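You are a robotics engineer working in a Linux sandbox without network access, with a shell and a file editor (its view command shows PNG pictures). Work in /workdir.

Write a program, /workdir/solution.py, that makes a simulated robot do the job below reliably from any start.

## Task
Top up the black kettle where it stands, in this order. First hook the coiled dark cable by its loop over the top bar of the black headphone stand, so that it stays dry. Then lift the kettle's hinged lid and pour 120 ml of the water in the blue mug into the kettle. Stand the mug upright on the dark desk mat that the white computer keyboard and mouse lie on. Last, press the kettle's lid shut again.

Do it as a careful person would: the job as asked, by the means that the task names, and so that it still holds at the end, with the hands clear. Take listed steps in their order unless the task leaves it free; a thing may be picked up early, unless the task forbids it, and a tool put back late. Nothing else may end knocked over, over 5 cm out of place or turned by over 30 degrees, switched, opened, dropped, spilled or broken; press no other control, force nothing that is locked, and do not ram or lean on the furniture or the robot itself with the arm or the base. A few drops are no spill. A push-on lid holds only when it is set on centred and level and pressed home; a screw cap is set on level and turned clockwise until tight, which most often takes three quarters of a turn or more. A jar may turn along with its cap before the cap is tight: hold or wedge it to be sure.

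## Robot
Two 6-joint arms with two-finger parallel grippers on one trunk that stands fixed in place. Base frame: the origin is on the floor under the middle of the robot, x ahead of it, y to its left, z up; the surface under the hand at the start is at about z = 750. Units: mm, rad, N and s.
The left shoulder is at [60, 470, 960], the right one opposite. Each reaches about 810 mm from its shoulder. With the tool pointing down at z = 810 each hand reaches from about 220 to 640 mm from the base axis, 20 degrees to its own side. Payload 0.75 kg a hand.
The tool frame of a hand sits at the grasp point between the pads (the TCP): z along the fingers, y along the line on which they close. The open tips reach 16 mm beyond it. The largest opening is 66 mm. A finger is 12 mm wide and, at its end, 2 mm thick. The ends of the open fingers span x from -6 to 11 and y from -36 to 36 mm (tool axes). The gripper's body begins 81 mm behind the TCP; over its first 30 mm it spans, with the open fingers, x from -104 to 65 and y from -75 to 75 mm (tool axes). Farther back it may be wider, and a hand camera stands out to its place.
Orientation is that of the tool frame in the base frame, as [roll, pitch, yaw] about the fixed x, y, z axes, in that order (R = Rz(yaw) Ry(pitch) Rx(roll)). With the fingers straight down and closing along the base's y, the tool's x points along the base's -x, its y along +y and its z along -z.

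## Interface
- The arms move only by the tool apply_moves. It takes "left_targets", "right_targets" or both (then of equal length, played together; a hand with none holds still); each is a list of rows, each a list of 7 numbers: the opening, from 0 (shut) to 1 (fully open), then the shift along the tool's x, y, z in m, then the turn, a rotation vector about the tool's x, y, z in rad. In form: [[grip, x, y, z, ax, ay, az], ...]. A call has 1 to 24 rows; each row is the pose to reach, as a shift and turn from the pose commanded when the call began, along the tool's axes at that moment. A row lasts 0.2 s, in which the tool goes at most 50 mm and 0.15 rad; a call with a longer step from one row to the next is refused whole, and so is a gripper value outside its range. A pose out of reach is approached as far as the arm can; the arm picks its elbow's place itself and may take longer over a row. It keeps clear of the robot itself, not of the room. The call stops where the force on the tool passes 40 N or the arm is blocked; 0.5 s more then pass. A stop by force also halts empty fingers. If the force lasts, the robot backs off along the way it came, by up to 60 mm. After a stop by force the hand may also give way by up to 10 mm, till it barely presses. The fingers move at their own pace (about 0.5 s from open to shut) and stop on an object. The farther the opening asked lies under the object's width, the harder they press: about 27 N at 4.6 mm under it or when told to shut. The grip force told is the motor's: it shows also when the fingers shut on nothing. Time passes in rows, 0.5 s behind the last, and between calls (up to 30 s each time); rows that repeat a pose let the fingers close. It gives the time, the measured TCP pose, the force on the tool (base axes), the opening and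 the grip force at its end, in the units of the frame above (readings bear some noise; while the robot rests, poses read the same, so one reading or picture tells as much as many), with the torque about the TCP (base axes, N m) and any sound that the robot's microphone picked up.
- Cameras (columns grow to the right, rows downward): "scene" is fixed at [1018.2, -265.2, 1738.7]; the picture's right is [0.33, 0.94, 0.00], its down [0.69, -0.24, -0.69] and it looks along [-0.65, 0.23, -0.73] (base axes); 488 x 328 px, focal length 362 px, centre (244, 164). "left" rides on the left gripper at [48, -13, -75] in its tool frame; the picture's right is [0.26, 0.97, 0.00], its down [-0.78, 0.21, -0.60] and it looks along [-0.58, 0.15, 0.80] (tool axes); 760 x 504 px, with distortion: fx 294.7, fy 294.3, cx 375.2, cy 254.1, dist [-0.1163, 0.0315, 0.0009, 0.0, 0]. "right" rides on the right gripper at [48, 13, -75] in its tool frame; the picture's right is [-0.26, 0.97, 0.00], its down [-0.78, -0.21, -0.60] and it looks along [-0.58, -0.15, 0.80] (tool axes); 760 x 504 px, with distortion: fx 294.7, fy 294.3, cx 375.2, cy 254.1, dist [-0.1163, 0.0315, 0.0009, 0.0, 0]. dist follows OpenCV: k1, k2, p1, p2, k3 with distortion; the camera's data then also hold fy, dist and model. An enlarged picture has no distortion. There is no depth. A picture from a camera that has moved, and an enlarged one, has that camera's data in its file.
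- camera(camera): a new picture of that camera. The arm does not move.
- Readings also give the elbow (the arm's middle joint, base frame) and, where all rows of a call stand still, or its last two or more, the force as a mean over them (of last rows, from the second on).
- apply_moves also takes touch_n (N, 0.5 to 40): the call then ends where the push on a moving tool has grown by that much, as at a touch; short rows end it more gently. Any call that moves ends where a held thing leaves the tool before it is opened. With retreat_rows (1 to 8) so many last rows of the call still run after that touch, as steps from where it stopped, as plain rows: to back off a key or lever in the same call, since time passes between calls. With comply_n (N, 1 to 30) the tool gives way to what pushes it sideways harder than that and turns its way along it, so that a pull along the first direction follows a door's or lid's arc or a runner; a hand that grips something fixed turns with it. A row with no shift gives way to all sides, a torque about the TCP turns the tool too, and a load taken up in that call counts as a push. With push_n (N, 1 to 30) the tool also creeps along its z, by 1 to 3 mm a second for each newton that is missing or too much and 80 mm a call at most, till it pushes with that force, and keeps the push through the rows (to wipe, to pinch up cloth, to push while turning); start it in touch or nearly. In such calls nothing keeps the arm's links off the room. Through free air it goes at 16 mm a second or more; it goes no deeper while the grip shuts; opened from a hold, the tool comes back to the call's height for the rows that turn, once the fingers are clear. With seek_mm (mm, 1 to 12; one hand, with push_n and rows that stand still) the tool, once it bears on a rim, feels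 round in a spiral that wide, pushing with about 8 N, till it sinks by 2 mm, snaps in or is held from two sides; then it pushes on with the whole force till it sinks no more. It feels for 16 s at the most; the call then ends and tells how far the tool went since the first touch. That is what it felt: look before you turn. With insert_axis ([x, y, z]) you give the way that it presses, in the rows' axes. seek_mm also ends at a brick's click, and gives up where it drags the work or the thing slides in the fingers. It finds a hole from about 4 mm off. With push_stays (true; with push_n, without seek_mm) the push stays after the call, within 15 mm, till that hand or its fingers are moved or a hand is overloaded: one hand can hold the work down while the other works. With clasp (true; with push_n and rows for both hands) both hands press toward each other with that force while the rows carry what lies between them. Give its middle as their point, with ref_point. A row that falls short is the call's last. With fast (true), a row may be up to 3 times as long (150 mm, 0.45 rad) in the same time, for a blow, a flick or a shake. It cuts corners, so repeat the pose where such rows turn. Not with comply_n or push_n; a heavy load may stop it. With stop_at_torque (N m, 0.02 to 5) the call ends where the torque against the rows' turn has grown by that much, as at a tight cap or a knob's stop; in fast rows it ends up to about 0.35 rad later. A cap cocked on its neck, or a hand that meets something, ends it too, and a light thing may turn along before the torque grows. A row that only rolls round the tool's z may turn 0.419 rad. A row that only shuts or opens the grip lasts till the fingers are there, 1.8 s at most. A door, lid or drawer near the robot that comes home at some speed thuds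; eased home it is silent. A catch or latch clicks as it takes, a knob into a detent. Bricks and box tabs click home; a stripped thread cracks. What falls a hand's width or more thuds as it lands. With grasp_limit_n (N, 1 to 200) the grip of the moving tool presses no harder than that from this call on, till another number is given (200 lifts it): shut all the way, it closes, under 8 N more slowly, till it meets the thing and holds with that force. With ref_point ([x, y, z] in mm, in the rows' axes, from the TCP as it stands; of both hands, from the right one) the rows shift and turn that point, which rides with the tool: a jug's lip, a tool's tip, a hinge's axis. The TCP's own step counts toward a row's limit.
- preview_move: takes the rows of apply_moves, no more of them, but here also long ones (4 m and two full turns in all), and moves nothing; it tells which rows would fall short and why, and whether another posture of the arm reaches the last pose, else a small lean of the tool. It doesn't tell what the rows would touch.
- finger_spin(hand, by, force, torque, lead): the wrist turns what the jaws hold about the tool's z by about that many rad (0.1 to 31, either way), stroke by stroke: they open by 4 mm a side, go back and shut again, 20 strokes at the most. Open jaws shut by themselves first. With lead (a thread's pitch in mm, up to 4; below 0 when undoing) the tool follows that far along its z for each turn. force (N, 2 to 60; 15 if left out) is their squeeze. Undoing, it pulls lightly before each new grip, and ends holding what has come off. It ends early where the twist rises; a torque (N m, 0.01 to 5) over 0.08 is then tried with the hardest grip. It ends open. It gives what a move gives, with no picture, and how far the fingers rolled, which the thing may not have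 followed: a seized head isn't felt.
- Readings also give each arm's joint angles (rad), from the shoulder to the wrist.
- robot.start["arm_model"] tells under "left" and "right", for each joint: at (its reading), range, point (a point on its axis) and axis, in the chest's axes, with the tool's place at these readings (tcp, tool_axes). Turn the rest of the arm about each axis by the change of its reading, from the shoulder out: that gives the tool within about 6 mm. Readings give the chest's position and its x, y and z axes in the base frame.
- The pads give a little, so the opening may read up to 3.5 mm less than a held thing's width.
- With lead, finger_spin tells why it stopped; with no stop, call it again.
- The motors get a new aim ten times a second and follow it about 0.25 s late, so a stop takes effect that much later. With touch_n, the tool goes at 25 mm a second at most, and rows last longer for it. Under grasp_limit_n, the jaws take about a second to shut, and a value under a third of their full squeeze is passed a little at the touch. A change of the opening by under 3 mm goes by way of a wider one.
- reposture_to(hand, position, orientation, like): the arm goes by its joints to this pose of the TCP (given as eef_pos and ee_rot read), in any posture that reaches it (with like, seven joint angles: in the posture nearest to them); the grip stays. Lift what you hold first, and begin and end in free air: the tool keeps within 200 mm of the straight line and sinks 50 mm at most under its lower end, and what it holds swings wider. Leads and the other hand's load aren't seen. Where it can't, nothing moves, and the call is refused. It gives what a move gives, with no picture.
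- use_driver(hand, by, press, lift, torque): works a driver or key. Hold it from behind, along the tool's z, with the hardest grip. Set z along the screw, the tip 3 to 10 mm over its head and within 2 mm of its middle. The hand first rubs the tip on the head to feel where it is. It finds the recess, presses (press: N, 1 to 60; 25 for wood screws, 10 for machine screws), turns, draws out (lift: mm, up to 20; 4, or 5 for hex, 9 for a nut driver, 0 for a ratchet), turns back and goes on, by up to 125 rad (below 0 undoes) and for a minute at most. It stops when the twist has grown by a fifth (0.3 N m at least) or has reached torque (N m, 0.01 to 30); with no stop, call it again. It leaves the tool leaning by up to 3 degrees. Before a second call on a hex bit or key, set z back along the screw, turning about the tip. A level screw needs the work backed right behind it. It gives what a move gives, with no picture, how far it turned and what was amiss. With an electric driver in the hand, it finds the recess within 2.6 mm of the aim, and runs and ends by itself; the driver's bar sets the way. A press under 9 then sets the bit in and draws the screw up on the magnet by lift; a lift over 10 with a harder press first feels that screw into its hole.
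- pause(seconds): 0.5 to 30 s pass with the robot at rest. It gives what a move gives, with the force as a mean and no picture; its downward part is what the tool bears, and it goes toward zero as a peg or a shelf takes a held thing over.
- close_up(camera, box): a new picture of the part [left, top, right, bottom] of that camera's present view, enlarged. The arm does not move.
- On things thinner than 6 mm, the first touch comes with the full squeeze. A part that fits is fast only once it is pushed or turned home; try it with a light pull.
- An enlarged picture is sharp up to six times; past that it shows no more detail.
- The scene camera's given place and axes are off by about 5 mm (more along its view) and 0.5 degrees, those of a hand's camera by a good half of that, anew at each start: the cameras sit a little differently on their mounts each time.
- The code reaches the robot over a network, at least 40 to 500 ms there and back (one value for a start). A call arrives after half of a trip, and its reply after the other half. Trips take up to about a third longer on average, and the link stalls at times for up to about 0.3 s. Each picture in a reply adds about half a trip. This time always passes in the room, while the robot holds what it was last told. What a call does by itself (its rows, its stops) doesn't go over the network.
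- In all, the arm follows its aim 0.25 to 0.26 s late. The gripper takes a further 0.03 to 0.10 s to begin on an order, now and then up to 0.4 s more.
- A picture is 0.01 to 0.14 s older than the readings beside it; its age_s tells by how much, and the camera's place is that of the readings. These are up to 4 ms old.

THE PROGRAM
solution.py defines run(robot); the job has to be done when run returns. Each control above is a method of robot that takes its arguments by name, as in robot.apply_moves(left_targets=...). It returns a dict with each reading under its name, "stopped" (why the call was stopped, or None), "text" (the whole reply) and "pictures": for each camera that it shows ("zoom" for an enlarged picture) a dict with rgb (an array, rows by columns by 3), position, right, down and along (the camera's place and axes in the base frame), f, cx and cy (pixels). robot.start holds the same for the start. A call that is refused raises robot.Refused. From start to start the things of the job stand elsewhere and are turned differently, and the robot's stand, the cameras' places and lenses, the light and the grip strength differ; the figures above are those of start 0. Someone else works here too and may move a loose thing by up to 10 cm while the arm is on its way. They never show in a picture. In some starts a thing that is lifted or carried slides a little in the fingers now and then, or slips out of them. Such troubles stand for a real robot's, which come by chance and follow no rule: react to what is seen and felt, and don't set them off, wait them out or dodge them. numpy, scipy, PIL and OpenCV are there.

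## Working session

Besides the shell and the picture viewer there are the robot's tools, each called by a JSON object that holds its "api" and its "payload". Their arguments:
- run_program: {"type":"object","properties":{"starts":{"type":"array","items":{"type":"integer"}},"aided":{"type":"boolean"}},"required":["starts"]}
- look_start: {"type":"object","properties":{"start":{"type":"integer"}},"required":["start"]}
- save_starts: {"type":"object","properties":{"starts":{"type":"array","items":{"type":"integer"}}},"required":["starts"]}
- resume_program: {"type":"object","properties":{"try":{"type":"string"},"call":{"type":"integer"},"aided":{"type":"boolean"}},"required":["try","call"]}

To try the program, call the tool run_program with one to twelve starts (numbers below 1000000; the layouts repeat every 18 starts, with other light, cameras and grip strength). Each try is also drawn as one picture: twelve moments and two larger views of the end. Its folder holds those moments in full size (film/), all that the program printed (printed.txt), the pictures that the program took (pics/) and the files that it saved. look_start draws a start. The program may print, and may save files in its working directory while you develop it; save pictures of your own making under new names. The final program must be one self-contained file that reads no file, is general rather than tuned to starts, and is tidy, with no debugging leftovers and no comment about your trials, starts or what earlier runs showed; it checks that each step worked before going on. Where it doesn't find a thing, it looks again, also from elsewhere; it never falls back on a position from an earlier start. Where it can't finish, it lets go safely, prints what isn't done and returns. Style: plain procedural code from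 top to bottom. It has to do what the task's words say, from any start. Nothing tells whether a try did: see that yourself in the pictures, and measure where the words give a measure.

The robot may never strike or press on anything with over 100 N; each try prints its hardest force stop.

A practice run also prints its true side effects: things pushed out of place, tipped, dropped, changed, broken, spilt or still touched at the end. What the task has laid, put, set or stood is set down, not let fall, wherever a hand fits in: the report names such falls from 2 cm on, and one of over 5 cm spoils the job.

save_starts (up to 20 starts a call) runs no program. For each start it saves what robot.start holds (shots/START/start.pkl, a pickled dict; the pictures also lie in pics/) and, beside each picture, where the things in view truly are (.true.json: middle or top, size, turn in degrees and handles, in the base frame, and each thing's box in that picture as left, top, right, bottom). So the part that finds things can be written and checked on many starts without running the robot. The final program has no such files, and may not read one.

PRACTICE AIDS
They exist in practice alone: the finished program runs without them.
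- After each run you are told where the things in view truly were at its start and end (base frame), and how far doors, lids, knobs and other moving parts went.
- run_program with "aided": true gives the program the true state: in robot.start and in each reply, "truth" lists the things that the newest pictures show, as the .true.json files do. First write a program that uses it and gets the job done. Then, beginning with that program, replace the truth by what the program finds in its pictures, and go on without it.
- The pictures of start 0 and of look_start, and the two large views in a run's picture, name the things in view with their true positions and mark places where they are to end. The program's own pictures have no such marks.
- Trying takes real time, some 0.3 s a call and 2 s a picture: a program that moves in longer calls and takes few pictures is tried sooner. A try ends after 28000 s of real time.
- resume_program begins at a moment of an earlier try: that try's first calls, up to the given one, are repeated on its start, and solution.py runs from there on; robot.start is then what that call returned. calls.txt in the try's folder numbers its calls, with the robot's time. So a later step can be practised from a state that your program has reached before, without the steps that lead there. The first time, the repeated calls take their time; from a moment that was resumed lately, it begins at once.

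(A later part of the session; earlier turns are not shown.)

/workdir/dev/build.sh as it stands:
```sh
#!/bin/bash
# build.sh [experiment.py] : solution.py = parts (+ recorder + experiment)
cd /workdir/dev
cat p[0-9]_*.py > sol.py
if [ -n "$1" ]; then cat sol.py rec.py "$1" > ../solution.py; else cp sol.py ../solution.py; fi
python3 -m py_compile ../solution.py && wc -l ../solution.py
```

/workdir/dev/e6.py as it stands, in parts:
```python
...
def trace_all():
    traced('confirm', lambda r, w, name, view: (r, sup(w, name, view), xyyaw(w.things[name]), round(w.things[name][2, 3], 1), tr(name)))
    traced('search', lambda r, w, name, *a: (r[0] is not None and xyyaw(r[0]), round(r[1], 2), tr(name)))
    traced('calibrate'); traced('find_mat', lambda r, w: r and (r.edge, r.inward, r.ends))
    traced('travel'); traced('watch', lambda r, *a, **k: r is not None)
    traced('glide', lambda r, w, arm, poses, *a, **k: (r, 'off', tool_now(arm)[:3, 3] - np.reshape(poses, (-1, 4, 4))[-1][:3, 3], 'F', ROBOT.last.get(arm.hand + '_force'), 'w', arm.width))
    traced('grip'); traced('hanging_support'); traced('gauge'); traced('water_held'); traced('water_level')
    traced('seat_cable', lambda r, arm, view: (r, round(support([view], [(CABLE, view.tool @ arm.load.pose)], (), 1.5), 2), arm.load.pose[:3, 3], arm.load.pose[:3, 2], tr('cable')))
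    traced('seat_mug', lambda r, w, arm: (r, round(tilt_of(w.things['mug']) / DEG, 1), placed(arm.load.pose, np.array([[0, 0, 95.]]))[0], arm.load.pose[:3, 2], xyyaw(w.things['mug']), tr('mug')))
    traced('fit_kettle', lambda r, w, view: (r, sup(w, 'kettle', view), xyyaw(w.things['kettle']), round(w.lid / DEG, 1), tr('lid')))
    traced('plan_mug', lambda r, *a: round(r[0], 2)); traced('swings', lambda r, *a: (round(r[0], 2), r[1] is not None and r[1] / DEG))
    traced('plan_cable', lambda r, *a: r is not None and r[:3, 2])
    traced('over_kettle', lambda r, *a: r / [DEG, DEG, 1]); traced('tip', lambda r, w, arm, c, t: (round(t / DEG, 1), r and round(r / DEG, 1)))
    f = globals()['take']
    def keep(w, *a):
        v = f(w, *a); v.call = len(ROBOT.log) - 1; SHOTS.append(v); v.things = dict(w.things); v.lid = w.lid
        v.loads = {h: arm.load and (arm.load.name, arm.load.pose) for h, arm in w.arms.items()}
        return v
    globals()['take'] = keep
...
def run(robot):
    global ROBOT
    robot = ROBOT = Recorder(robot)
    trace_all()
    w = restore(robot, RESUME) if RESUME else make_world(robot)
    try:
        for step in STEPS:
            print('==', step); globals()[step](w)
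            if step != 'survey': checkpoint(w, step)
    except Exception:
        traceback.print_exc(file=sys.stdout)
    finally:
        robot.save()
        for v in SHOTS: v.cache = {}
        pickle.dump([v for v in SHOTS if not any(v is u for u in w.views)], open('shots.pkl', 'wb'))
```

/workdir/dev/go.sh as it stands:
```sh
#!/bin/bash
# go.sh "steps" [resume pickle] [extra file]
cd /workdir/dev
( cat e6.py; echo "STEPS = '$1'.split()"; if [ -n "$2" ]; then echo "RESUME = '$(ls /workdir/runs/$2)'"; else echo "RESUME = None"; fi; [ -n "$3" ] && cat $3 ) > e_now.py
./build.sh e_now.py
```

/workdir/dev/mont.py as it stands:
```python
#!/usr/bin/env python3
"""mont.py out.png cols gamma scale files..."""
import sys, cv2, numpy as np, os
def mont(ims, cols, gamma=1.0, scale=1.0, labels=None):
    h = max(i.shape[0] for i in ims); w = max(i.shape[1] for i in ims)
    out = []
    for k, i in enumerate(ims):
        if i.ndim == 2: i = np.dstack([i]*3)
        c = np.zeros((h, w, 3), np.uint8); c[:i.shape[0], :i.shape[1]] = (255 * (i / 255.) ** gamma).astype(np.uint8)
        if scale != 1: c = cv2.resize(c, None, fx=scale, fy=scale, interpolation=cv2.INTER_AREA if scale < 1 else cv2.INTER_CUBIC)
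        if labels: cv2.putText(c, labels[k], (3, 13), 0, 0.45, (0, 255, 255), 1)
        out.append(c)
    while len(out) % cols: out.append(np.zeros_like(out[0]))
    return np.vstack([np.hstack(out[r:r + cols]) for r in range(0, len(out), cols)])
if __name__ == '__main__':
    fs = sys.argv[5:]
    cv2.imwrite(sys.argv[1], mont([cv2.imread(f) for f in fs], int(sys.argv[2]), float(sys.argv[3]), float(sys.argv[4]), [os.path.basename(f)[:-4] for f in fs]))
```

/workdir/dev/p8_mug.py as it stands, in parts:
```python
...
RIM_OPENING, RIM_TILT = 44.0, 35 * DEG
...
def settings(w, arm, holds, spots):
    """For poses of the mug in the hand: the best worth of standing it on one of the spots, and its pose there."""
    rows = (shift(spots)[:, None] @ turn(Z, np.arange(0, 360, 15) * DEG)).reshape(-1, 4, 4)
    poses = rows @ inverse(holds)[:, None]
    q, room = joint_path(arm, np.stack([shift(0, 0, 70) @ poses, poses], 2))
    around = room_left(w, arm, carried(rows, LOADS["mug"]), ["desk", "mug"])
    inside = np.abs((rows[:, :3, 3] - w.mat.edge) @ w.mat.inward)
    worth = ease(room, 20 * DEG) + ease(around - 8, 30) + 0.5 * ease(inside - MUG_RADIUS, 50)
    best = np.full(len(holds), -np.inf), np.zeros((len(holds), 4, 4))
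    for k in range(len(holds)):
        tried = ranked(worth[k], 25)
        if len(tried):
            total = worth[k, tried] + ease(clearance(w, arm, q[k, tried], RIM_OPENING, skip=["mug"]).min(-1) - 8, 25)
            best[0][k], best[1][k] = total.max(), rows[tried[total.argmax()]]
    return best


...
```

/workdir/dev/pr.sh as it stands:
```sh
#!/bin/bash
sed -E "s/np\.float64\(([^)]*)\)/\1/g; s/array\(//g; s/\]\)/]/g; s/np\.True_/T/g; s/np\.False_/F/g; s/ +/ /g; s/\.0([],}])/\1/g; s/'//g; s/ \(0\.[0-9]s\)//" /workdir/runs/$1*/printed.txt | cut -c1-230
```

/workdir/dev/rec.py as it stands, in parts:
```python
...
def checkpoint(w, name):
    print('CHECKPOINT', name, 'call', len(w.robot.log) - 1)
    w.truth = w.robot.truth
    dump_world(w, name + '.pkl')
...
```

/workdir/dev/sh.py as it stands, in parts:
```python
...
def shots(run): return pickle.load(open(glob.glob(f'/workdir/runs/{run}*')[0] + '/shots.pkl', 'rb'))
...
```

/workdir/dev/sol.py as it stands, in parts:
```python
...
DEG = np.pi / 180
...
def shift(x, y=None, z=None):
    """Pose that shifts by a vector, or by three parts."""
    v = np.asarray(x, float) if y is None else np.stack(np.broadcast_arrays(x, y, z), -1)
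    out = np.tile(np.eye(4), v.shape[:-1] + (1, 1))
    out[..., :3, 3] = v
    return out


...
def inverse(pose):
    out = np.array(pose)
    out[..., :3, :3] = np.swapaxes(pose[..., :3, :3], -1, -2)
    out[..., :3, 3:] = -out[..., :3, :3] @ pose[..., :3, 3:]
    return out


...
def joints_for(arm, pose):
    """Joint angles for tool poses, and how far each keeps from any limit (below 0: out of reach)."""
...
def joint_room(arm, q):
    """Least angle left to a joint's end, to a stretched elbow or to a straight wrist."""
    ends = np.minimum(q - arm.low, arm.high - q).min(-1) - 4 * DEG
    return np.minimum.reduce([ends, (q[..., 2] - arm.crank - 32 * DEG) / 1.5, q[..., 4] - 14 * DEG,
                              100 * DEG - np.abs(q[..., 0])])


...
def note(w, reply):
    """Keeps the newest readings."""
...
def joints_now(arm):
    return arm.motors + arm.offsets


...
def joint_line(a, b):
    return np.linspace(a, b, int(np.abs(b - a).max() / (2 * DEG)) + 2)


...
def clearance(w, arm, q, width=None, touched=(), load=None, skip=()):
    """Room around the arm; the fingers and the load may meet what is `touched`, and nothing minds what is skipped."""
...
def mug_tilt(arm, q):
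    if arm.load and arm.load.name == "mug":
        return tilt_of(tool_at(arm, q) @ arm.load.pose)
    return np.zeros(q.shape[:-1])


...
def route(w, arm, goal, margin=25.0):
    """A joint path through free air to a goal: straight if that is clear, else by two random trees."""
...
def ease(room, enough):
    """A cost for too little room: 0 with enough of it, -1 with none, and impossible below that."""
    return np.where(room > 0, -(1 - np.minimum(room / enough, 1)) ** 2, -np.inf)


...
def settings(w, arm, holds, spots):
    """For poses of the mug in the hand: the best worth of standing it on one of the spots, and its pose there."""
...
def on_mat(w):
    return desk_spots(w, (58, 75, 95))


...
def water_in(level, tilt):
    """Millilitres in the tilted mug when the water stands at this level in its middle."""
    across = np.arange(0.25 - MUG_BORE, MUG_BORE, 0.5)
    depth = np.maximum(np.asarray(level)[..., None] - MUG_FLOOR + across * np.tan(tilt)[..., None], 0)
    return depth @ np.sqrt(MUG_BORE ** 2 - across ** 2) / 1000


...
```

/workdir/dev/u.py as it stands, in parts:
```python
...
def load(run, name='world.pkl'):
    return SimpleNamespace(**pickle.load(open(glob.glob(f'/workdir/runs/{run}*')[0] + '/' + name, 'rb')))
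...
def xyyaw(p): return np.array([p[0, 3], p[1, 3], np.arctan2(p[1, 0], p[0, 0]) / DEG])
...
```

{"api": "run_program", "payload": {"starts": [2], "aided": true}}

```text
start 2: the program ran to its end; ended at 261 s after 108 calls; force stops 0; side effects: mug blue is still touched; picture: runs/014_start2/film.png
truly, at the start (base frame, mm): coiled cable middle [328.0, -363.0, 757.0], turned 87.0 degrees; headphone stand top [476.0, -439.0, 1020.0], turned -171.0 degrees; kettle lid middle [367.0, -39.0, 949.0], turned to -0.0 degrees (shut 0.0, open 82.0); mug middle [364.0, 172.0, 797.0], turned 88.0 degrees; kettle middle [379.0, -64.0, 848.0], turned -64.0 degrees; desk mat middle [716.0, 255.0, 751.0], turned -91.0 degrees; kettle switch middle [303.0, -129.0, 772.0], turned to -0.0 degrees (shut 0.0, open 14.0)
truly, at the end (base frame, mm): coiled cable middle [482.0, -432.0, 977.0], turned 9.0 degrees; headphone stand top [479.0, -436.0, 1020.0], turned -175.0 degrees; kettle lid middle [389.0, -83.0, 1006.0], turned to 81.8 degrees (shut 0.0, open 82.0); mug middle [316.0, -21.0, 1055.0], turned 74.0 degrees; kettle middle [379.0, -64.0, 848.0], turned -64.0 degrees; desk mat middle [716.0, 255.0, 751.0], turned -91.0 degrees; kettle switch middle [303.0, -129.0, 772.0], turned to 0.0 degrees (shut 0.0, open 14.0)
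truly, parts that move: kettle lid turns from 0 (shut) to 82 (open) degrees: -0 at the start, -0 to 81.8 on the way, 81.8 at the end; kettle switch turns from 0 (shut) to 14 (open) degrees: -0 at the start, -0 to -0 on the way, 0 at the end; arrow left key slides from 0 (shut) to 2 (open) mm: -0 at the start, -0 to -0 on the way, -0 at the end; right ctrl key slides from 0 (shut) to 2 (open) mm: -0 at the start, -0 to -0 on the way, -0 at the end; arrow down key slides from 0 (shut) to 2 (open) mm: -0 at the start, -0 to -0 on the way, -0 at the end; menu key slides from 0 (shut) to 2 (open) mm: -0 at the start, -0 to -0 on the way, -0 at the end; arrow right key slides from 0 (shut) to 2 (open) mm: -0 at the start, -0 to -0 on the way, -0 at the end; right alt key slides from 0 (shut) to 2 (open) mm: -0 at the start, -0 to -0 on the way, -0 at the end
9 ]), 'F', [2.3, 0.2, 6.1], 'w', 44.3) (0.0s)
     [86] confirm mug -> (np.True_, np.float64(0.47), array([356.72, 158.9 ,  85.87]), np.float64(751.3), {'centre': [364.0, 172.0, 797.0], 'yaw': 88.0, 'tilt': 0}) (0.1s)
     [87] glide 10 left -> (None, 'off', array([ 0.27,  0.92, -0.45]), 'F', [1.6, -0.2, 6.8], 'w', 44.3) (0.0s)
     [88] grip 0 left -> 8.4 (0.0s)
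     [89] glide 4 left -> (None, 'off', array([ 0.22,  2.79, -6.77]), 'F', [0.3, -1.7, -16.3], 'w', 5.7) (0.0s)
     [90] seat_mug left -> (True, np.float64(7.1), array([  4.34, -36.67,  -7.32]), array([ 0.47, -0.04, -0.88]), array([351.32, 150.92,  86.86]), {'centre': [363.0, 166.0, 802.0], 'yaw': 83.0, 'tilt': 9}) (0.0s)
     [91] glide 8 left -> (None, 'off', array([-2.68, -0.24, -2.63]), 'F', [1.5, -2.0, -16.1], 'w', 5.7) (0.0s)
     [92] seat_mug left -> (True, np.float64(1.4), array([  4.16, -36.64,  -7.47]), array([ 0.46, -0.04, -0.89]), array([355.99, 156.37,  86.21]), {'centre': [365.0, 169.0, 841.0], 'yaw': 82.0, 'tilt': 3}) (0.1s)
     [95] travel 18 left -> True (0.2s)
     [96] seat_mug left -> (True, np.float64(33.0), array([  5.01, -36.38,  -8.06]), array([ 0.46, -0.01, -0.89]), array([258.33, -39.46,  83.98]), {'centre': [292.0, -24.0, 1008.0], 'yaw': 81.0, 'tilt': 34}) (0.1s)
     [97] fit_kettle -> (True, np.float64(0.62), array([361.33, -32.32, -62.  ]), np.float64(82.8), {'centre': [389.0, -83.0, 1006.0], 'now': 81.8}) (0.1s)
     [97] over_kettle left -> [ 10.   -70.87  30.  ] (0.5s)
     [98] glide 5 left -> (None, 'off', array([ 0.53, -0.28,  2.7 ]), 'F', [-9.1, 7.9, -4.9], 'w', 5.3) (0.0s)
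     [102] tip 1.255006064932653 left -> (np.float64(71.9), np.float64(71.8)) (0.1s)
     [105] travel 12 left -> True (0.1s)
     [107] seat_mug left -> (True, np.float64(4.6), array([  6.93, -35.37,  -9.7 ]), array([ 0.45,  0.05, -0.89]), array([302.6 , -34.76,  80.7 ]), {'centre': [315.0, -21.0, 1055.0], 'yaw': 74.0, 'tilt': 7}) (0.1s)
     [108] water_level -> (np.float64(23.5), np.float64(0.06290696726904975)) (0.0s)
     [108] water_held left -> 67.36048807302221 (0.2s)
Traceback (most recent call last):
  File "solution.py", line 1870, in run
    print('==', step); globals()[step](w)
                       ~~~~~~~~~~~~~~~^^^
  File "solution.py", line 1746, in top_up
    set_mug(w, arm, on_mat(w))
    ~~~~~~~^^^^^^^^^^^^^^^^^^^
  File "solution.py", line 1620, in set_mug
    raise RuntimeError("there is no way to set the mug down")
RuntimeError: there is no way to set the mug down
```

```bash
cd /workdir/dev; ./pr.sh 014; cat ../runs/014*/calls.txt | tail -20
```

```text
== survey
 [41] calibrate -> 0.7861278017210083 (1.1s)
== find_things
 [41] find_mat -> ([542., 0., 750.], [ 1. , -0.01, 0. ], (-332, 592.0)) (5.6s)
 [41] calibrate -> 0.47614151988689457 (1.0s)
 [41] search kettle -> ([356.73, -33.63, -63.58], 0.67, {centre: [379, -64, 848], yaw: -64, tilt: 0}) (1.9s)
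 [41] search mug -> ([355.63, 157.38, 87.5 ], 0.66, {centre: [364, 172, 797], yaw: 88, tilt: 0}) (1.1s)
 [41] search stand -> ([ 473.04, -451.55, 98.74], 0.75, {top: [476, -439, 1020], yaw: -171}) (1.1s)
 [41] search cable -> ([ 320.8 , -380.56, 86.39], 0.71, {centre: [328, -363, 757], yaw: 87, tilt: 0}) (1.5s)
CHECKPOINT find_things call 41
== hang_cable
 [41] plan_cable right -> [ 0.58 0.33 -0.74] (6.7s)
 [42] travel right -> True
 [43] confirm cable -> (T, 0.66, [ 319.86, -384.08, 86.97], 751.1, {centre: [328, -363, 757], yaw: 87, tilt: 0})
 [44] glide 10 right -> (None, off, [-0.39, 0.38, 0.5 ], F, [-7.9, 0.5, 7.3], w, 37.9)
 [45] confirm cable -> (T, 0.56, [ 320.16, -386.67, 87.21], 750.8, {centre: [328, -363, 757], yaw: 87, tilt: 0})
 [46] glide 10 right -> (None, off, [ 0.22, -0.08, 0.67], F, [-9.2, 1.7, 10.6], w, 37.9)
 [47] grip 0 right -> 11.6
 [48] glide 12 right -> (None, off, [-0.33, -1.38, -0.81], F, [-1.1, 1.3, -12.3], w, 11.6)
 [49] seat_cable right -> (True, 0.48, [ 8.45, -30.18, 17.42], [-0.66, 0.03, -0.75], {centre: [335, -374, 827], yaw: 72, tilt: 1})
 [51] travel 30 right -> True
 [52] seat_cable right -> (True, 0.49, [ 10.02, -30.83, 15.1 ], [-0.68, 0.07, -0.73], {centre: [475, -347, 1031], yaw: 29, tilt: 78})
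 [52] confirm stand -> (T, 0.67, [ 472.02, -449.32, 95.26], 748.7, {top: [476, -439, 1020], yaw: -171})
 [53] glide 8 right -> (None, off, [-0.5 , -0.38, -0.48], F, [13.5, 10.6, 3.1], w, 11.6)
 [54] seat_cable right -> (True, 0.5, [ 10.44, -30.89, 14.49], [-0.67, 0.06, -0.74], {centre: [480, -362, 1019], yaw: 25, tilt: 77})
 [54] confirm stand -> (T, 0.64, [ 472.65, -449.41, 94.29], 747.2, {top: [476, -439, 1020], yaw: -171})
 [55] glide 8 right -> (None, off, [-0.63, 1.15, 0.18], F, [11.7, 8.3, -0.7], w, 11.5)
 [56] grip 19.0 right -> 19.2
 [57] glide 8 right -> (None, off, [0.76, 1.14, 1.15], F, [0, -0.8, -8.5], w, 19.2)
 [58] travel 45 right -> True
 [59] watch 130 right -> True
 [59] confirm stand -> (T, 0.61, [ 474.5 , -447.29, 90.45], 746.8, {top: [479, -436, 1020], yaw: -175})
 [59] hanging_support -> 0.38854957169116405
 [60] travel right -> True
CHECKPOINT hang_cable call 60
== open_lid
 [60] swings 0.0 1.3962634015954636 left -> (-inf, False)
 [60] swings 0.0 1.3962634015954636 right -> (-0.15, [345., 24., -6.])
 [61] travel left -> True
 [63] travel right -> True
 [64] confirm kettle -> (T, 0.67, [357.88, -34.43, -63.56], 753.3, {centre: [379, -64, 848], yaw: -64, tilt: 0})
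 [65] glide 10 right -> (None, off, [-0.73, 0.06, -1.24], F, [-2.4, -4, 3.6], w, 48.2)
 [66] confirm kettle -> (T, 0.65, [357.72, -34.34, -63.69], 754, {centre: [379, -64, 848], yaw: -64, tilt: 0})
 [67] glide 10 right -> (None, off, [-0.55, 1.55, 0.92], F, [2.8, 2.2, 6.7], w, 48.2)
 [68] grip 0 right -> 20.8
 [71] glide 8 right -> (None, off, [ 0.98, -0.23, -0.66], F, [2.1, 1.7, 5.3], w, 20.8)
 [72] grip 48.0 right -> 47.7
 [73] glide 10 right -> (None, off, [ 1.17, -0.19, 0.4 ], F, [-9.2, -0.4, -4.8], w, 47.7)
 [74] travel 45 right -> True
 [75] watch 150 right -> True
 [75] fit_kettle -> (True, 0.52, [359.3 , -36.75, -63.03], 80.8, {centre: [389, -83, 1006], now: 81.8})
 [77] travel right -> True
CHECKPOINT open_lid call 77
== top_up
 [78] travel 45 left -> True
 [79] watch 110 left -> True
 [79] confirm mug -> (T, 0.6, [356.97, 158.26, 88.04], 748.7, {centre: [364, 172, 797], yaw: 88, tilt: 0})
 [80] water_level -> (53.125, 0.0784349787062493)
 [80] gauge left -> 181.39217145378132
 [80] plan_mug True left -> -0.05 (2.4s)
 [81] travel 45 left -> True
 [82] watch 150 left -> True
 [82] fit_kettle -> (True, 0.55, [358.54, -30.11, -64.22], 78.7, {centre: [389, -83, 1006], now: 81.8})
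 [82] plan_mug True left -> -0.08 (1.8s)
 [83] travel left -> True
 [84] confirm mug -> (T, 0.49, [357.19, 159.05, 85.63], 749.4, {centre: [364, 172, 797], yaw: 88, tilt: 0})
 [85] glide 10 left -> (None, off, [-0.66, -0.66, 0.9 ], F, [2.3, 0.2, 6.1], w, 44.3)
 [86] confirm mug -> (T, 0.47, [356.72, 158.9 , 85.87], 751.3, {centre: [364, 172, 797], yaw: 88, tilt: 0})
 [87] glide 10 left -> (None, off, [ 0.27, 0.92, -0.45], F, [1.6, -0.2, 6.8], w, 44.3)
 [88] grip 0 left -> 8.4
 [89] glide 4 left -> (None, off, [ 0.22, 2.79, -6.77], F, [0.3, -1.7, -16.3], w, 5.7)
 [90] seat_mug left -> (True, 7.1, [ 4.34, -36.67, -7.32], [ 0.47, -0.04, -0.88], [351.32, 150.92, 86.86], {centre: [363, 166, 802], yaw: 83, tilt: 9})
 [91] glide 8 left -> (None, off, [-2.68, -0.24, -2.63], F, [1.5, -2, -16.1], w, 5.7)
 [92] seat_mug left -> (True, 1.4, [ 4.16, -36.64, -7.47], [ 0.46, -0.04, -0.89], [355.99, 156.37, 86.21], {centre: [365, 169, 841], yaw: 82, tilt: 3})
 [95] travel 18 left -> True
 [96] seat_mug left -> (True, 33, [ 5.01, -36.38, -8.06], [ 0.46, -0.01, -0.89], [258.33, -39.46, 83.98], {centre: [292, -24, 1008], yaw: 81, tilt: 34})
 [97] fit_kettle -> (True, 0.62, [361.33, -32.32, -62. ], 82.8, {centre: [389, -83, 1006], now: 81.8})
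 [97] over_kettle left -> [ 10. -70.87 30. ]
 [98] glide 5 left -> (None, off, [ 0.53, -0.28, 2.7 ], F, [-9.1, 7.9, -4.9], w, 5.3)
 [102] tip 1.255006064932653 left -> (71.9, 71.8)
 [105] travel 12 left -> True
 [107] seat_mug left -> (True, 4.6, [ 6.93, -35.37, -9.7 ], [ 0.45, 0.05, -0.89], [302.6 , -34.76, 80.7 ], {centre: [315, -21, 1055], yaw: 74, tilt: 7})
 [108] water_level -> (23.5, 0.06290696726904975)
 [108] water_held left -> 67.36048807302221
Traceback (most recent call last):
 File "solution.py", line 1870, in run
 print(==, step); globals()[step](w)
 ~~~~~~~~~~~~~~~^^^
 File "solution.py", line 1746, in top_up
 set_mug(w, arm, on_mat(w))
 ~~~~~~~^^^^^^^^^^^^^^^^^^^
 File "solution.py", line 1620, in set_mug
 raise RuntimeError("there is no way to set the mug down")
RuntimeError: there is no way to set the mug down
89 215.7 s apply_moves
90 215.8 s camera
91 218.8 s apply_moves
92 218.9 s camera
93 224.0 s apply_moves
94 228.7 s apply_moves
95 233.3 s apply_moves
96 233.5 s camera
97 233.7 s close_up
98 236.7 s apply_moves
99 238.9 s pause
100 240.5 s apply_moves
101 243.7 s pause
102 245.3 s apply_moves
103 249.0 s apply_moves
104 252.7 s apply_moves
105 256.3 s apply_moves
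106 260.9 s pause
107 261.1 s camera
108 261.3 s close_up
```

View /workdir/runs/014_start2/film.png

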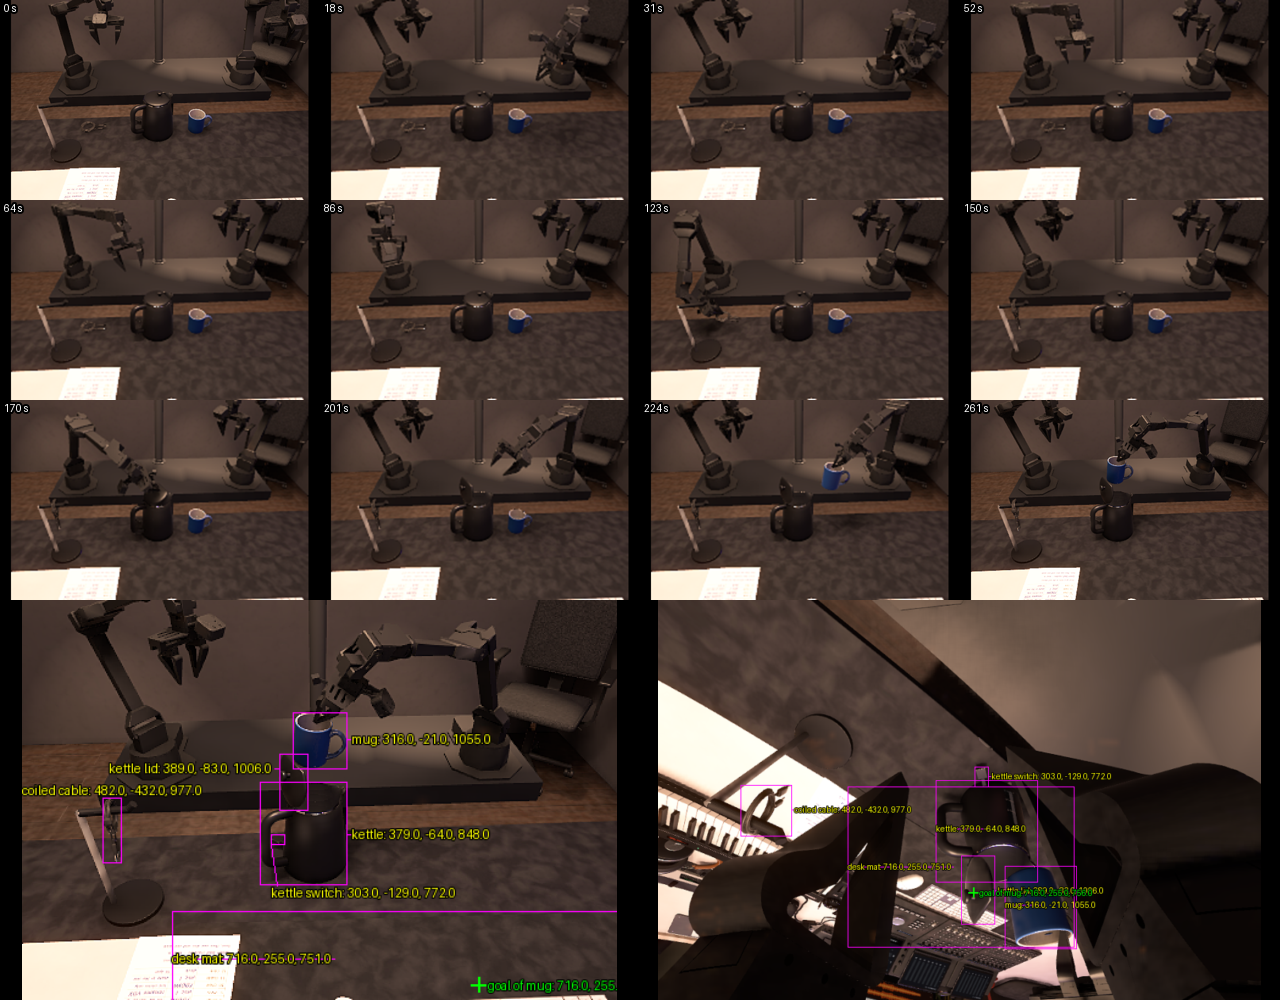

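```bash
cd /workdir/dev; cat >> u.py <<'E'
def at_shot(run, ckpt, call):
    """world as it was at one of the program's pictures"""
    w = load(run, ckpt + '.pkl')
    S = pickle.load(open(glob.glob(f'/workdir/runs/{run}*')[0] + '/shots.pkl', 'rb'))
    L = pickle.load(open(glob.glob(f'/workdir/runs/{run}*')[0] + '/log.pkl', 'rb'))
    v = next(v for v in S if v.call == call)
    w.things, w.lid = dict(v.things), v.lid
    for h, arm in w.arms.items():
        arm.load = v.loads[h] and SimpleNamespace(name=v.loads[h][0], pose=v.loads[h][1])
        if arm.load: arm.opening = 0
    note(w, L[call][2])
    return w, v
E
cat > t25.py <<'E'
from u import *
w, v = at_shot('014', 'open_lid', 108)
arm = w.arms['left']
t=time.time()
worth, places = settings(w, arm, arm.load.pose[None], on_mat(w))
print(worth, xyyaw(places[0]), time.time()-t)
goal = joints_for(arm, shift(0, 0, 60) @ places[0] @ inverse(arm.load.pose))[0]
print(joints_now(arm)/DEG, goal/DEG, joint_room(arm, np.array([joints_now(arm), goal]))/DEG, clearance(w, arm, np.array([joints_now(arm), goal])))
t=time.time(); p = route(w, arm, goal); print(p is not None, time.time()-t)
L = joint_line(joints_now(arm), goal)
print(np.c_[mug_tilt(arm, L)/DEG, clearance(w, arm, L), joint_room(arm, L)/DEG][::4])
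E
python3 t25.py
```

```text
[-inf] [643.11 436.63 150.  ] 0.04290175437927246
[ 55.05 -27.38  96.27   0.03 110.39   0.46] [ -0.63  33.17  76.73  24.1   53.56 128.02] [11.61 22.34] [50. 50.]
True 0.02966594696044922
[[27.5  50.   11.61]
 [28.48 50.   15.16]
 [29.13 50.   18.71]
 [29.41 50.   22.26]
 [29.31 50.   25.81]
 [28.8  50.   29.36]
 [27.88 50.   30.48]
 [26.56 50.   29.66]
 [24.84 50.   28.85]
 [22.74 50.   28.03]
 [20.29 50.   27.22]
 [17.51 50.   26.41]
 [14.43 50.   25.59]
 [11.11 50.   24.78]
 [ 7.56 50.   23.96]
 [ 3.85 50.   23.15]
 [ 0.   50.   22.34]]
```

```bash
cd /workdir/dev; python3 - <<'E'
import re
s=open('p8_mug.py').read()
s=s.replace('ease(clearance(w, arm, q[k, tried], RIM_OPENING, skip=["mug"]).min(-1) - 8, 25)','ease(clearance(w, arm, q[k, tried], RIM_OPENING, ["desk"], skip=["mug"]).min(-1) - 8, 25)')
open('p8_mug.py','w').write(s)
s=open('e6.py').read()
s=s.replace("""        traceback.print_exc(file=sys.stdout)
""","""        traceback.print_exc(file=sys.stdout); checkpoint(w, 'fail')
""")
s=s.replace("    f = globals()['take']\n","""    for name in ('take_mug', 'pour', 'set_mug'):
        def after(f, name=name):
            def g(w, *a):
                r = f(w, *a); checkpoint(w, name); return r
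            return g
        globals()[name] = after(globals()[name])
    f = globals()['take']
""")
open('e6.py','w').write(s)
s=open('u.py').read()
s=s.replace("    note(w, L[call][2])\n","    for e in L[:call + 1]: note(w, e[2])\n")
open('u.py','w').write(s)
E
./build.sh; python3 t25.py; python3 sh.py 014 96 97 107 108
```

```text
1785 ../solution.py
[-0.] [643.11 436.63 150.  ] 0.04210162162780762
[ 56.54  23.73  55.24  26.91  84.73 129.04] [ -0.63  33.17  76.73  24.1   53.56 128.02] [ 8.01 22.34] [34.14 50.  ]
True 0.04988741874694824
[[ 4.61 34.14  8.01]
 [ 4.36 29.43  9.99]
 [ 3.98 24.2  11.96]
 [ 3.47 50.   13.94]
 [ 2.84 50.   15.91]
 [ 2.09 50.   17.89]
 [ 1.23 50.   19.87]
 [ 0.26 50.   21.84]]
```

View /workdir/pics/m.png

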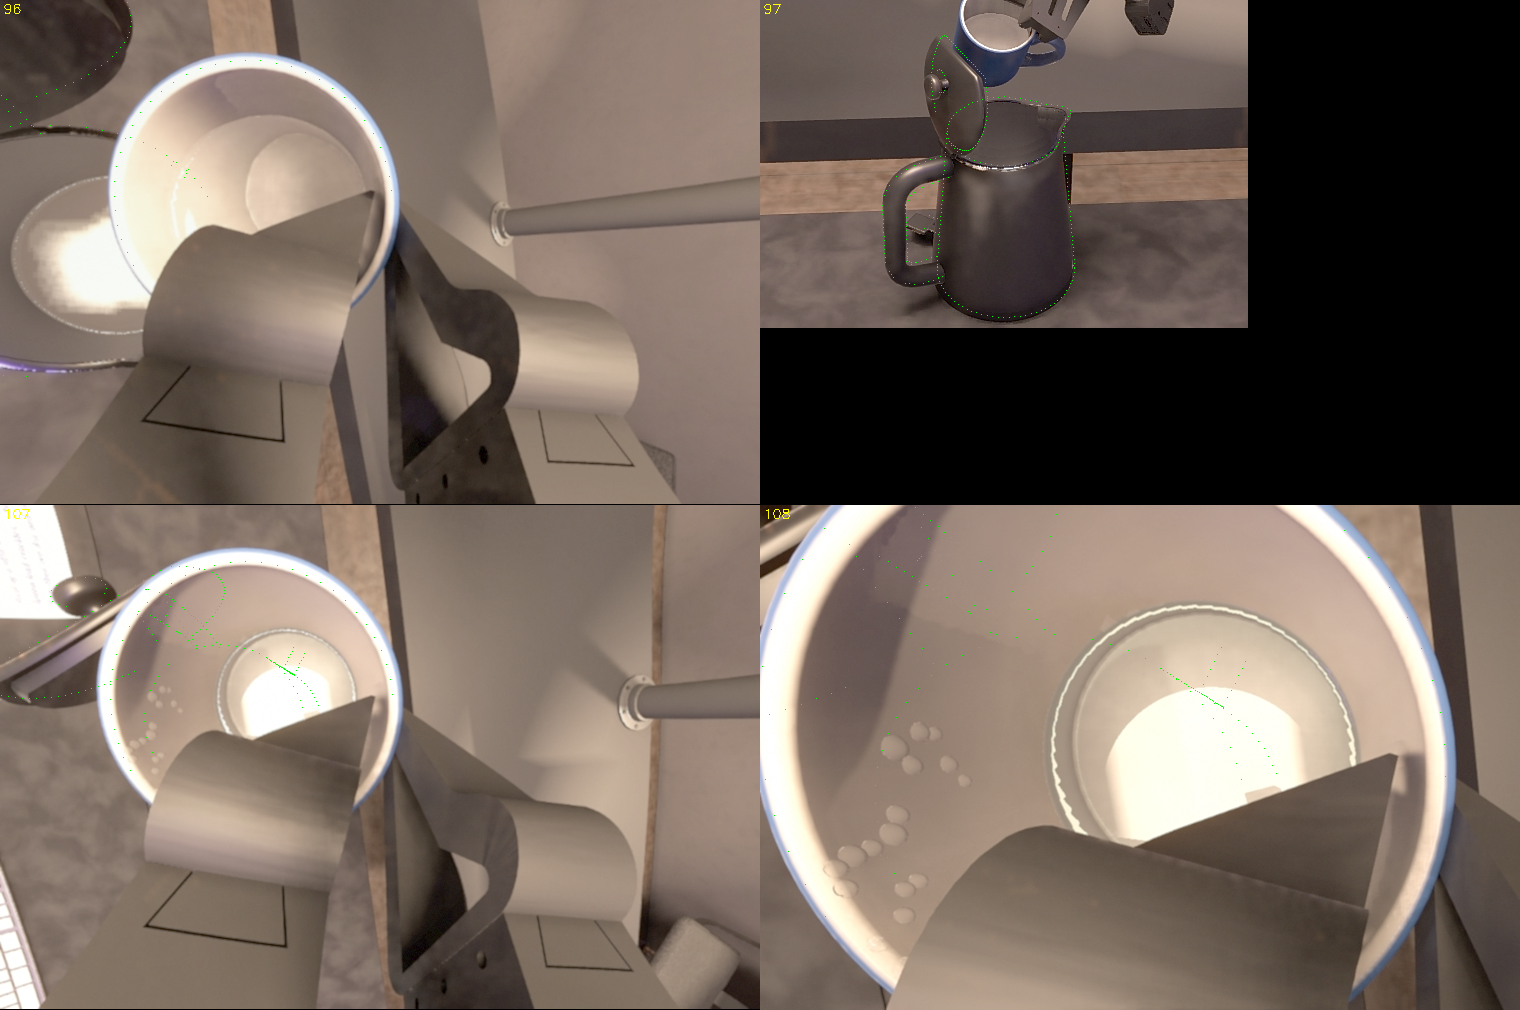

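```bash
cd /workdir/dev; ./go.sh "top_up shut_lid" "014*/open_lid.pkl"
```

```text
1885 ../solution.py
```

{"api": "resume_program", "payload": {"try": "014_start2", "call": 77, "aided": true}}

```text
start 2: the program ran to its end; ended at 384 s after 84 calls; force stops 0; side effects: none; picture: runs/015_start2/film.png
truly, at the start (base frame, mm): coiled cable middle [328.0, -363.0, 757.0], turned 87.0 degrees; headphone stand top [476.0, -439.0, 1020.0], turned -171.0 degrees; kettle lid middle [367.0, -39.0, 949.0], turned to -0.0 degrees (shut 0.0, open 82.0); mug middle [364.0, 172.0, 797.0], turned 88.0 degrees; kettle middle [379.0, -64.0, 848.0], turned -64.0 degrees; desk mat middle [716.0, 255.0, 751.0], turned -91.0 degrees; kettle switch middle [303.0, -129.0, 772.0], turned to -0.0 degrees (shut 0.0, open 14.0)
truly, at the end (base frame, mm): coiled cable middle [484.0, -428.0, 978.0], turned 19.0 degrees; headphone stand top [479.0, -436.0, 1020.0], turned -176.0 degrees; kettle lid middle [367.0, -39.0, 949.0], turned to -0.0 degrees (shut 0.0, open 82.0); mug middle [639.0, 495.0, 800.0], turned 159.0 degrees; kettle middle [379.0, -65.0, 848.0], turned -63.0 degrees; desk mat middle [716.0, 255.0, 751.0], turned -91.0 degrees; kettle switch middle [304.0, -130.0, 772.0], turned to 0.0 degrees (shut 0.0, open 14.0)
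truly, parts that move: kettle lid turns from 0 (shut) to 82 (open) degrees: -0 at the start, -0 to 81.8 on the way, -0 at the end; kettle switch turns from 0 (shut) to 14 (open) degrees: -0 at the start, -0 to -0 on the way, 0 at the end; space key slides from 0 (shut) to 2 (open) mm: -0 at the start, -0 to -0 on the way, -0 at the end; m key slides from 0 (shut) to 2 (open) mm: -0 at the start, -0 to -0 on the way, -0 at the end; n key slides from 0 (shut) to 2 (open) mm: -0 at the start, -0 to -0 on the way, -0 at the end; arrow left key slides from 0 (shut) to 2 (open) mm: -0 at the start, -0 to -0 on the way, -0 at the end; right ctrl key slides from 0 (shut) to 2 (open) mm: -0 at the start, -0 to -0 on the way, -0 at the end; menu key slides from 0 (shut) to 2 (open) mm: -0 at the start, -0 to -0 on the way, -0 at the end
-> (np.float64(16.375), np.float64(0.04346544500710307)) (0.0s)
     [56] gauge left -> 39.935146500434605 (0.2s)
poured 144 ml
     [60] travel left -> True (0.1s)
CHECKPOINT top_up call 60
== shut_lid
     [60] swings 1.4377577584284233 0.0 left -> (-inf, False) (0.0s)
     [60] swings 1.4377577584284233 0.0 right -> (np.float64(-0.13), array([330.,   0.,  15.])) (0.2s)
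     [61] travel left -> True (0.0s)
     [63] travel right -> True (0.0s)
     [64] confirm kettle -> (np.True_, np.float64(0.59), array([359.72, -36.07, -63.29]), np.float64(752.4), {'centre': [379.0, -64.0, 848.0], 'yaw': -64.0, 'tilt': 0}) (0.1s)
     [65] glide 10 right -> (None, 'off', array([-0.63,  0.58, -0.97]), 'F', [3.6, 0.1, 3.7], 'w', 48.1) (0.0s)
     [66] confirm kettle -> (np.True_, np.float64(0.58), array([358.59, -35.75, -62.39]), np.float64(752.2), {'centre': [379.0, -64.0, 848.0], 'yaw': -64.0, 'tilt': 0}) (0.1s)
     [67] glide 10 right -> (None, 'off', array([-0.74,  0.31,  1.59]), 'F', [-14.2, -8.3, 1.2], 'w', 48.1) (0.0s)
     [68] grip 0 right -> 21.6 (0.0s)
     [71] glide 8 right -> (None, 'off', array([0.32, 2.06, 3.98]), 'F', [-13.1, -17.0, 1.1], 'w', 21.2) (0.1s)
  SOUND call 72 heard: click
     [72] grip 48.0 right -> 48.1 (0.0s)
     [73] glide 10 right -> (None, 'off', array([ 2.07, -0.01, -1.79]), 'F', [0.0, 2.5, -8.2], 'w', 48.1) (0.0s)
     [74] travel right -> True (0.0s)
     [75] confirm kettle -> (np.True_, np.float64(0.54), array([358.54, -34.78, -64.22]), np.float64(753.0), {'centre': [379.0, -65.0, 848.0], 'yaw': -63.0, 'tilt': 0}) (0.1s)
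     [76] glide 10 right -> (None, 'off', array([-2.11,  1.42,  1.  ]), 'F', [13.4, 15.2, 3.8], 'w', 0.2) (0.0s)
     [77] confirm kettle -> (np.True_, np.float64(0.54), array([358.19, -35.07, -64.55]), np.float64(753.5), {'centre': [379.0, -65.0, 848.0], 'yaw': -63.0, 'tilt': 0}) (0.1s)
     [78] glide 10 right -> (None, 'off', array([ 0.19, -0.33,  1.76]), 'F', [2.4, 3.7, 7.1], 'w', 0.2) (0.0s)
     [79] glide 2 right -> (None, 'off', array([0.7 , 0.67, 7.13]), 'F', [7.4, 7.9, 16.2], 'w', 0.2) (0.0s)
     [80] glide 10 right -> (None, 'off', array([ 0.94, -0.07,  0.1 ]), 'F', [-1.4, -2.3, -7.7], 'w', 0.2) (0.0s)
     [81] travel 45 right -> True (0.0s)
     [82] watch 150 right -> True (0.1s)
     [82] fit_kettle -> (True, np.float64(0.67), array([357.95, -34.31, -63.23]), np.float64(0.7), {'centre': [367.0, -39.0, 949.0], 'now': -0.0}) (0.1s)
     [84] travel right -> True (0.0s)
CHECKPOINT shut_lid call 84
```

```bash
cd /workdir/dev; ./pr.sh 015 | head -64; cat ../runs/015*/calls.txt | sed -n 95,140p
```

```text
== top_up
 [1] travel 45 left -> True
 [2] watch 110 left -> True
 [2] confirm mug -> (T, 0.6, [357.39, 158.48, 87.55], 748.4, {centre: [364, 172, 797], yaw: 88, tilt: 0})
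 [3] water_level -> (53.875, 0.07105521188266035)
 [3] gauge left -> 184.27904951405367
 [3] plan_mug True left -> -0.05 (2.3s)
 [4] travel 45 left -> True
 [5] watch 150 left -> True
 [5] fit_kettle -> (True, 0.49, [359.62, -32.32, -64.05], 74.4, {centre: [389, -84, 1006], now: 81.8})
 [5] plan_mug True left -> -0.25 (1.9s)
 [6] travel left -> True
 [7] confirm mug -> (T, 0.48, [357.21, 159.2 , 85.4 ], 749.8, {centre: [364, 172, 797], yaw: 88, tilt: 0})
 [8] glide 10 left -> (None, off, [-0.66, -0.6 , -0.07], F, [-1.2, 0.7, 6], w, 44.0)
 [9] confirm mug -> (T, 0.43, [356.66, 158.88, 84.71], 751.5, {centre: [364, 172, 797], yaw: 88, tilt: 0})
 [10] glide 10 left -> (None, off, [0.18, 0.76, 0.68], F, [0.2, 0.6, 5.5], w, 44.0)
 [11] grip 0 left -> 8.1
 [12] glide 4 left -> (None, off, [-0.43, 1.98, -5.68], F, [1, -2.3, -15.8], w, 5.7)
 [13] seat_mug left -> (True, 7.4, [ 3.91, -37.08, -6.7 ], [ 0.47, -0.06, -0.88], [348.91, 151.04, 85.03], {centre: [362, 166, 803], yaw: 83, tilt: 10})
 [14] glide 8 left -> (None, off, [-1.75, -0.46, -2.01], F, [2.9, -1.9, -15.5], w, 5.6)
 [15] seat_mug left -> (True, 1.4, [ 3.86, -36.98, -6.75], [ 0.46, -0.05, -0.89], [356.72, 155.51, 84.86], {centre: [366, 168, 842], yaw: 82, tilt: 3})
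CHECKPOINT take_mug call 15
 [18] travel 18 left -> True
 [19] seat_mug left -> (True, 32.9, [ 4.65, -36.7 , -7.42], [ 0.46, -0.03, -0.89], [259.23, -42.27, 83.73], {centre: [292, -27, 1009], yaw: 82, tilt: 34})
 [20] fit_kettle -> (True, 0.64, [363.16, -33.06, -62.13], 82.2, {centre: [389, -84, 1006], now: 81.8})
 [20] over_kettle left -> [ 10. -70.79 30. ]
 [21] glide 5 left -> (None, off, [1.15, 0.73, 1.01], F, [-10, 9.3, -6], w, 5.3)
 [25] tip 1.2441964204751497 left -> (71.3, 71.4)
 [27] travel 12 left -> True
 [29] seat_mug left -> (True, 4.5, [ 7.32, -35.46, -9.77], [ 0.44, 0.06, -0.89], [303.32, -40.54, 80.67], {centre: [317, -27, 1029], yaw: 75, tilt: 6})
 [30] water_level -> (28, 0.04606510864363776)
 [30] water_held left -> 84.6817564346565
 [32] travel 18 left -> True
 [33] seat_mug left -> (True, 33.1, [ 7.37, -35.13, -9.33], [ 0.45, 0.08, -0.89], [260.82, -56.25, 108.74], {centre: [287, -38, 1006], yaw: 105, tilt: 35})
 [34] fit_kettle -> (True, 0.64, [362.81, -32.99, -61.93], 82.4, {centre: [389, -84, 1006], now: 81.8})
 [34] over_kettle left -> [ 20. -88.76 30. ]
 [35] glide 5 left -> (None, off, [0.26, 1.25, 0.38], F, [-11.2, 10.4, -5.5], w, 4.9)
 [39] tip 1.3190098840832787 left -> (75.6, 75.4)
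 [41] travel 12 left -> True
 [43] seat_mug left -> (True, 6.4, [ 7.13, -35.02, -9.29], [ 0.43, 0.09, -0.9 ], [305.23, -48.54, 108.8 ], {centre: [312, -35, 1036], yaw: 103, tilt: 9})
 [44] water_level -> (12.625, 0.04571674150579116)
 [44] water_held left -> 25.500756199072686
CHECKPOINT pour call 44
 [47] travel 18 left -> True
 [48] seat_mug left -> (True, 0.6, [ 6.93, -35.04, -9.1 ], [ 0.43, 0.09, -0.9 ], [646.02, 495.77, 164.9 ], {centre: [637, 496, 861], yaw: 159, tilt: 3})
 [49] glide 8 left -> (None, off, [1.41, 1.4 , 1.36], F, [-0.1, 0.9, 2.2], w, 5.1)
 [50] seat_mug left -> (True, 0.2, [ 6.99, -34.99, -9.07], [ 0.43, 0.09, -0.9 ], [646.51, 498.59, 165.4 ], {centre: [638, 498, 815], yaw: 159, tilt: 2})
 [51] glide 2.5 left -> (None, off, [ 0.27, -0.4 , 4.46], F, [1.9, 0.3, 8.1], w, 5.1)
 [52] grip 44.0 left -> 43.7
 [53] glide 8 left -> (None, off, [2.44, 1.76, 1.99], F, [3.3, -0.5, -8.1], w, 43.7)
CHECKPOINT set_mug call 53
 [54] travel 45 left -> True
 [55] watch 110 left -> True
 [55] confirm mug -> (T, 0.61, [647.39, 494.18, 161.54], 753.1, {centre: [639, 495, 800], yaw: 159, tilt: 0})
 [56] water_level -> (16.375, 0.04346544500710307)
 [56] gauge left -> 39.935146500434605
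poured 144 ml
 [60] travel left -> True
CHECKPOINT top_up call 60
== shut_lid
 [60] swings 1.4377577584284233 0.0 left -> (-inf, False)
 [60] swings 1.4377577584284233 0.0 right -> (-0.13, [330., 0., 15.])
 [61] travel left -> True
 [63] travel right -> True
95 231.9 s apply_moves
96 232.1 s camera
97 232.3 s close_up
98 235.3 s apply_moves
99 237.5 s pause
100 239.1 s apply_moves
101 242.2 s pause
102 243.9 s apply_moves
103 247.2 s apply_moves
104 250.2 s apply_moves
105 254.8 s pause
106 255.0 s camera
107 255.2 s close_up
108 258.8 s apply_moves
109 262.1 s apply_moves
110 262.2 s camera
111 262.5 s close_up
112 265.3 s apply_moves
113 267.4 s pause
114 269.6 s apply_moves
115 272.8 s pause
116 275.2 s apply_moves
117 278.4 s apply_moves
118 281.5 s apply_moves
119 286.1 s pause
120 286.3 s camera
121 286.6 s close_up
122 291.7 s apply_moves
123 296.6 s apply_moves
124 301.4 s apply_moves
125 301.6 s camera
126 304.3 s apply_moves
127 304.5 s camera
128 307.8 s apply_moves
129 309.3 s apply_moves
130 312.7 s apply_moves
131 314.6 s apply_moves
132 314.8 s camera
133 315.1 s close_up
134 320.7 s apply_moves
135 321.8 s apply_moves
136 327.2 s apply_moves
137 328.2 s apply_moves
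138 329.7 s apply_moves
139 333.9 s apply_moves
140 338.2 s apply_moves
```

View /workdir/runs/015_start2/film.png

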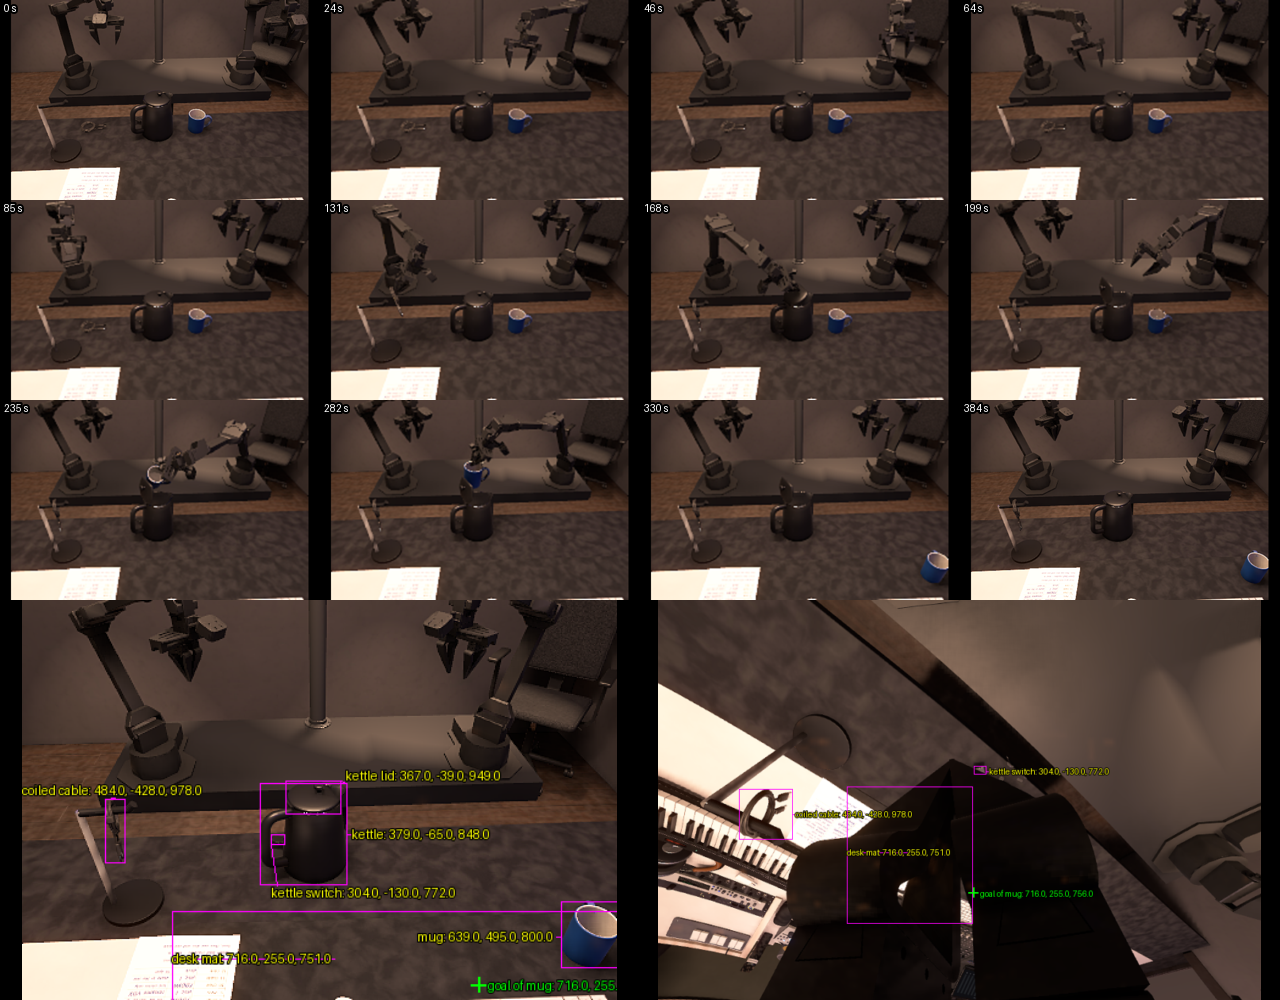

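```bash
cd /workdir/dev; python3 sh.py 015 3 30 44 56; python3 -c "
from u import *
for t in (60,68,71.4,71.8,75.4): print(t, water_in(95-35*np.tan(t*DEG), t*DEG))"
```

```text
60 120.11549787390096
68 75.42353488340953
71.4 58.74906799252949
71.8 56.878509038033776
75.4 41.05049906643043
```

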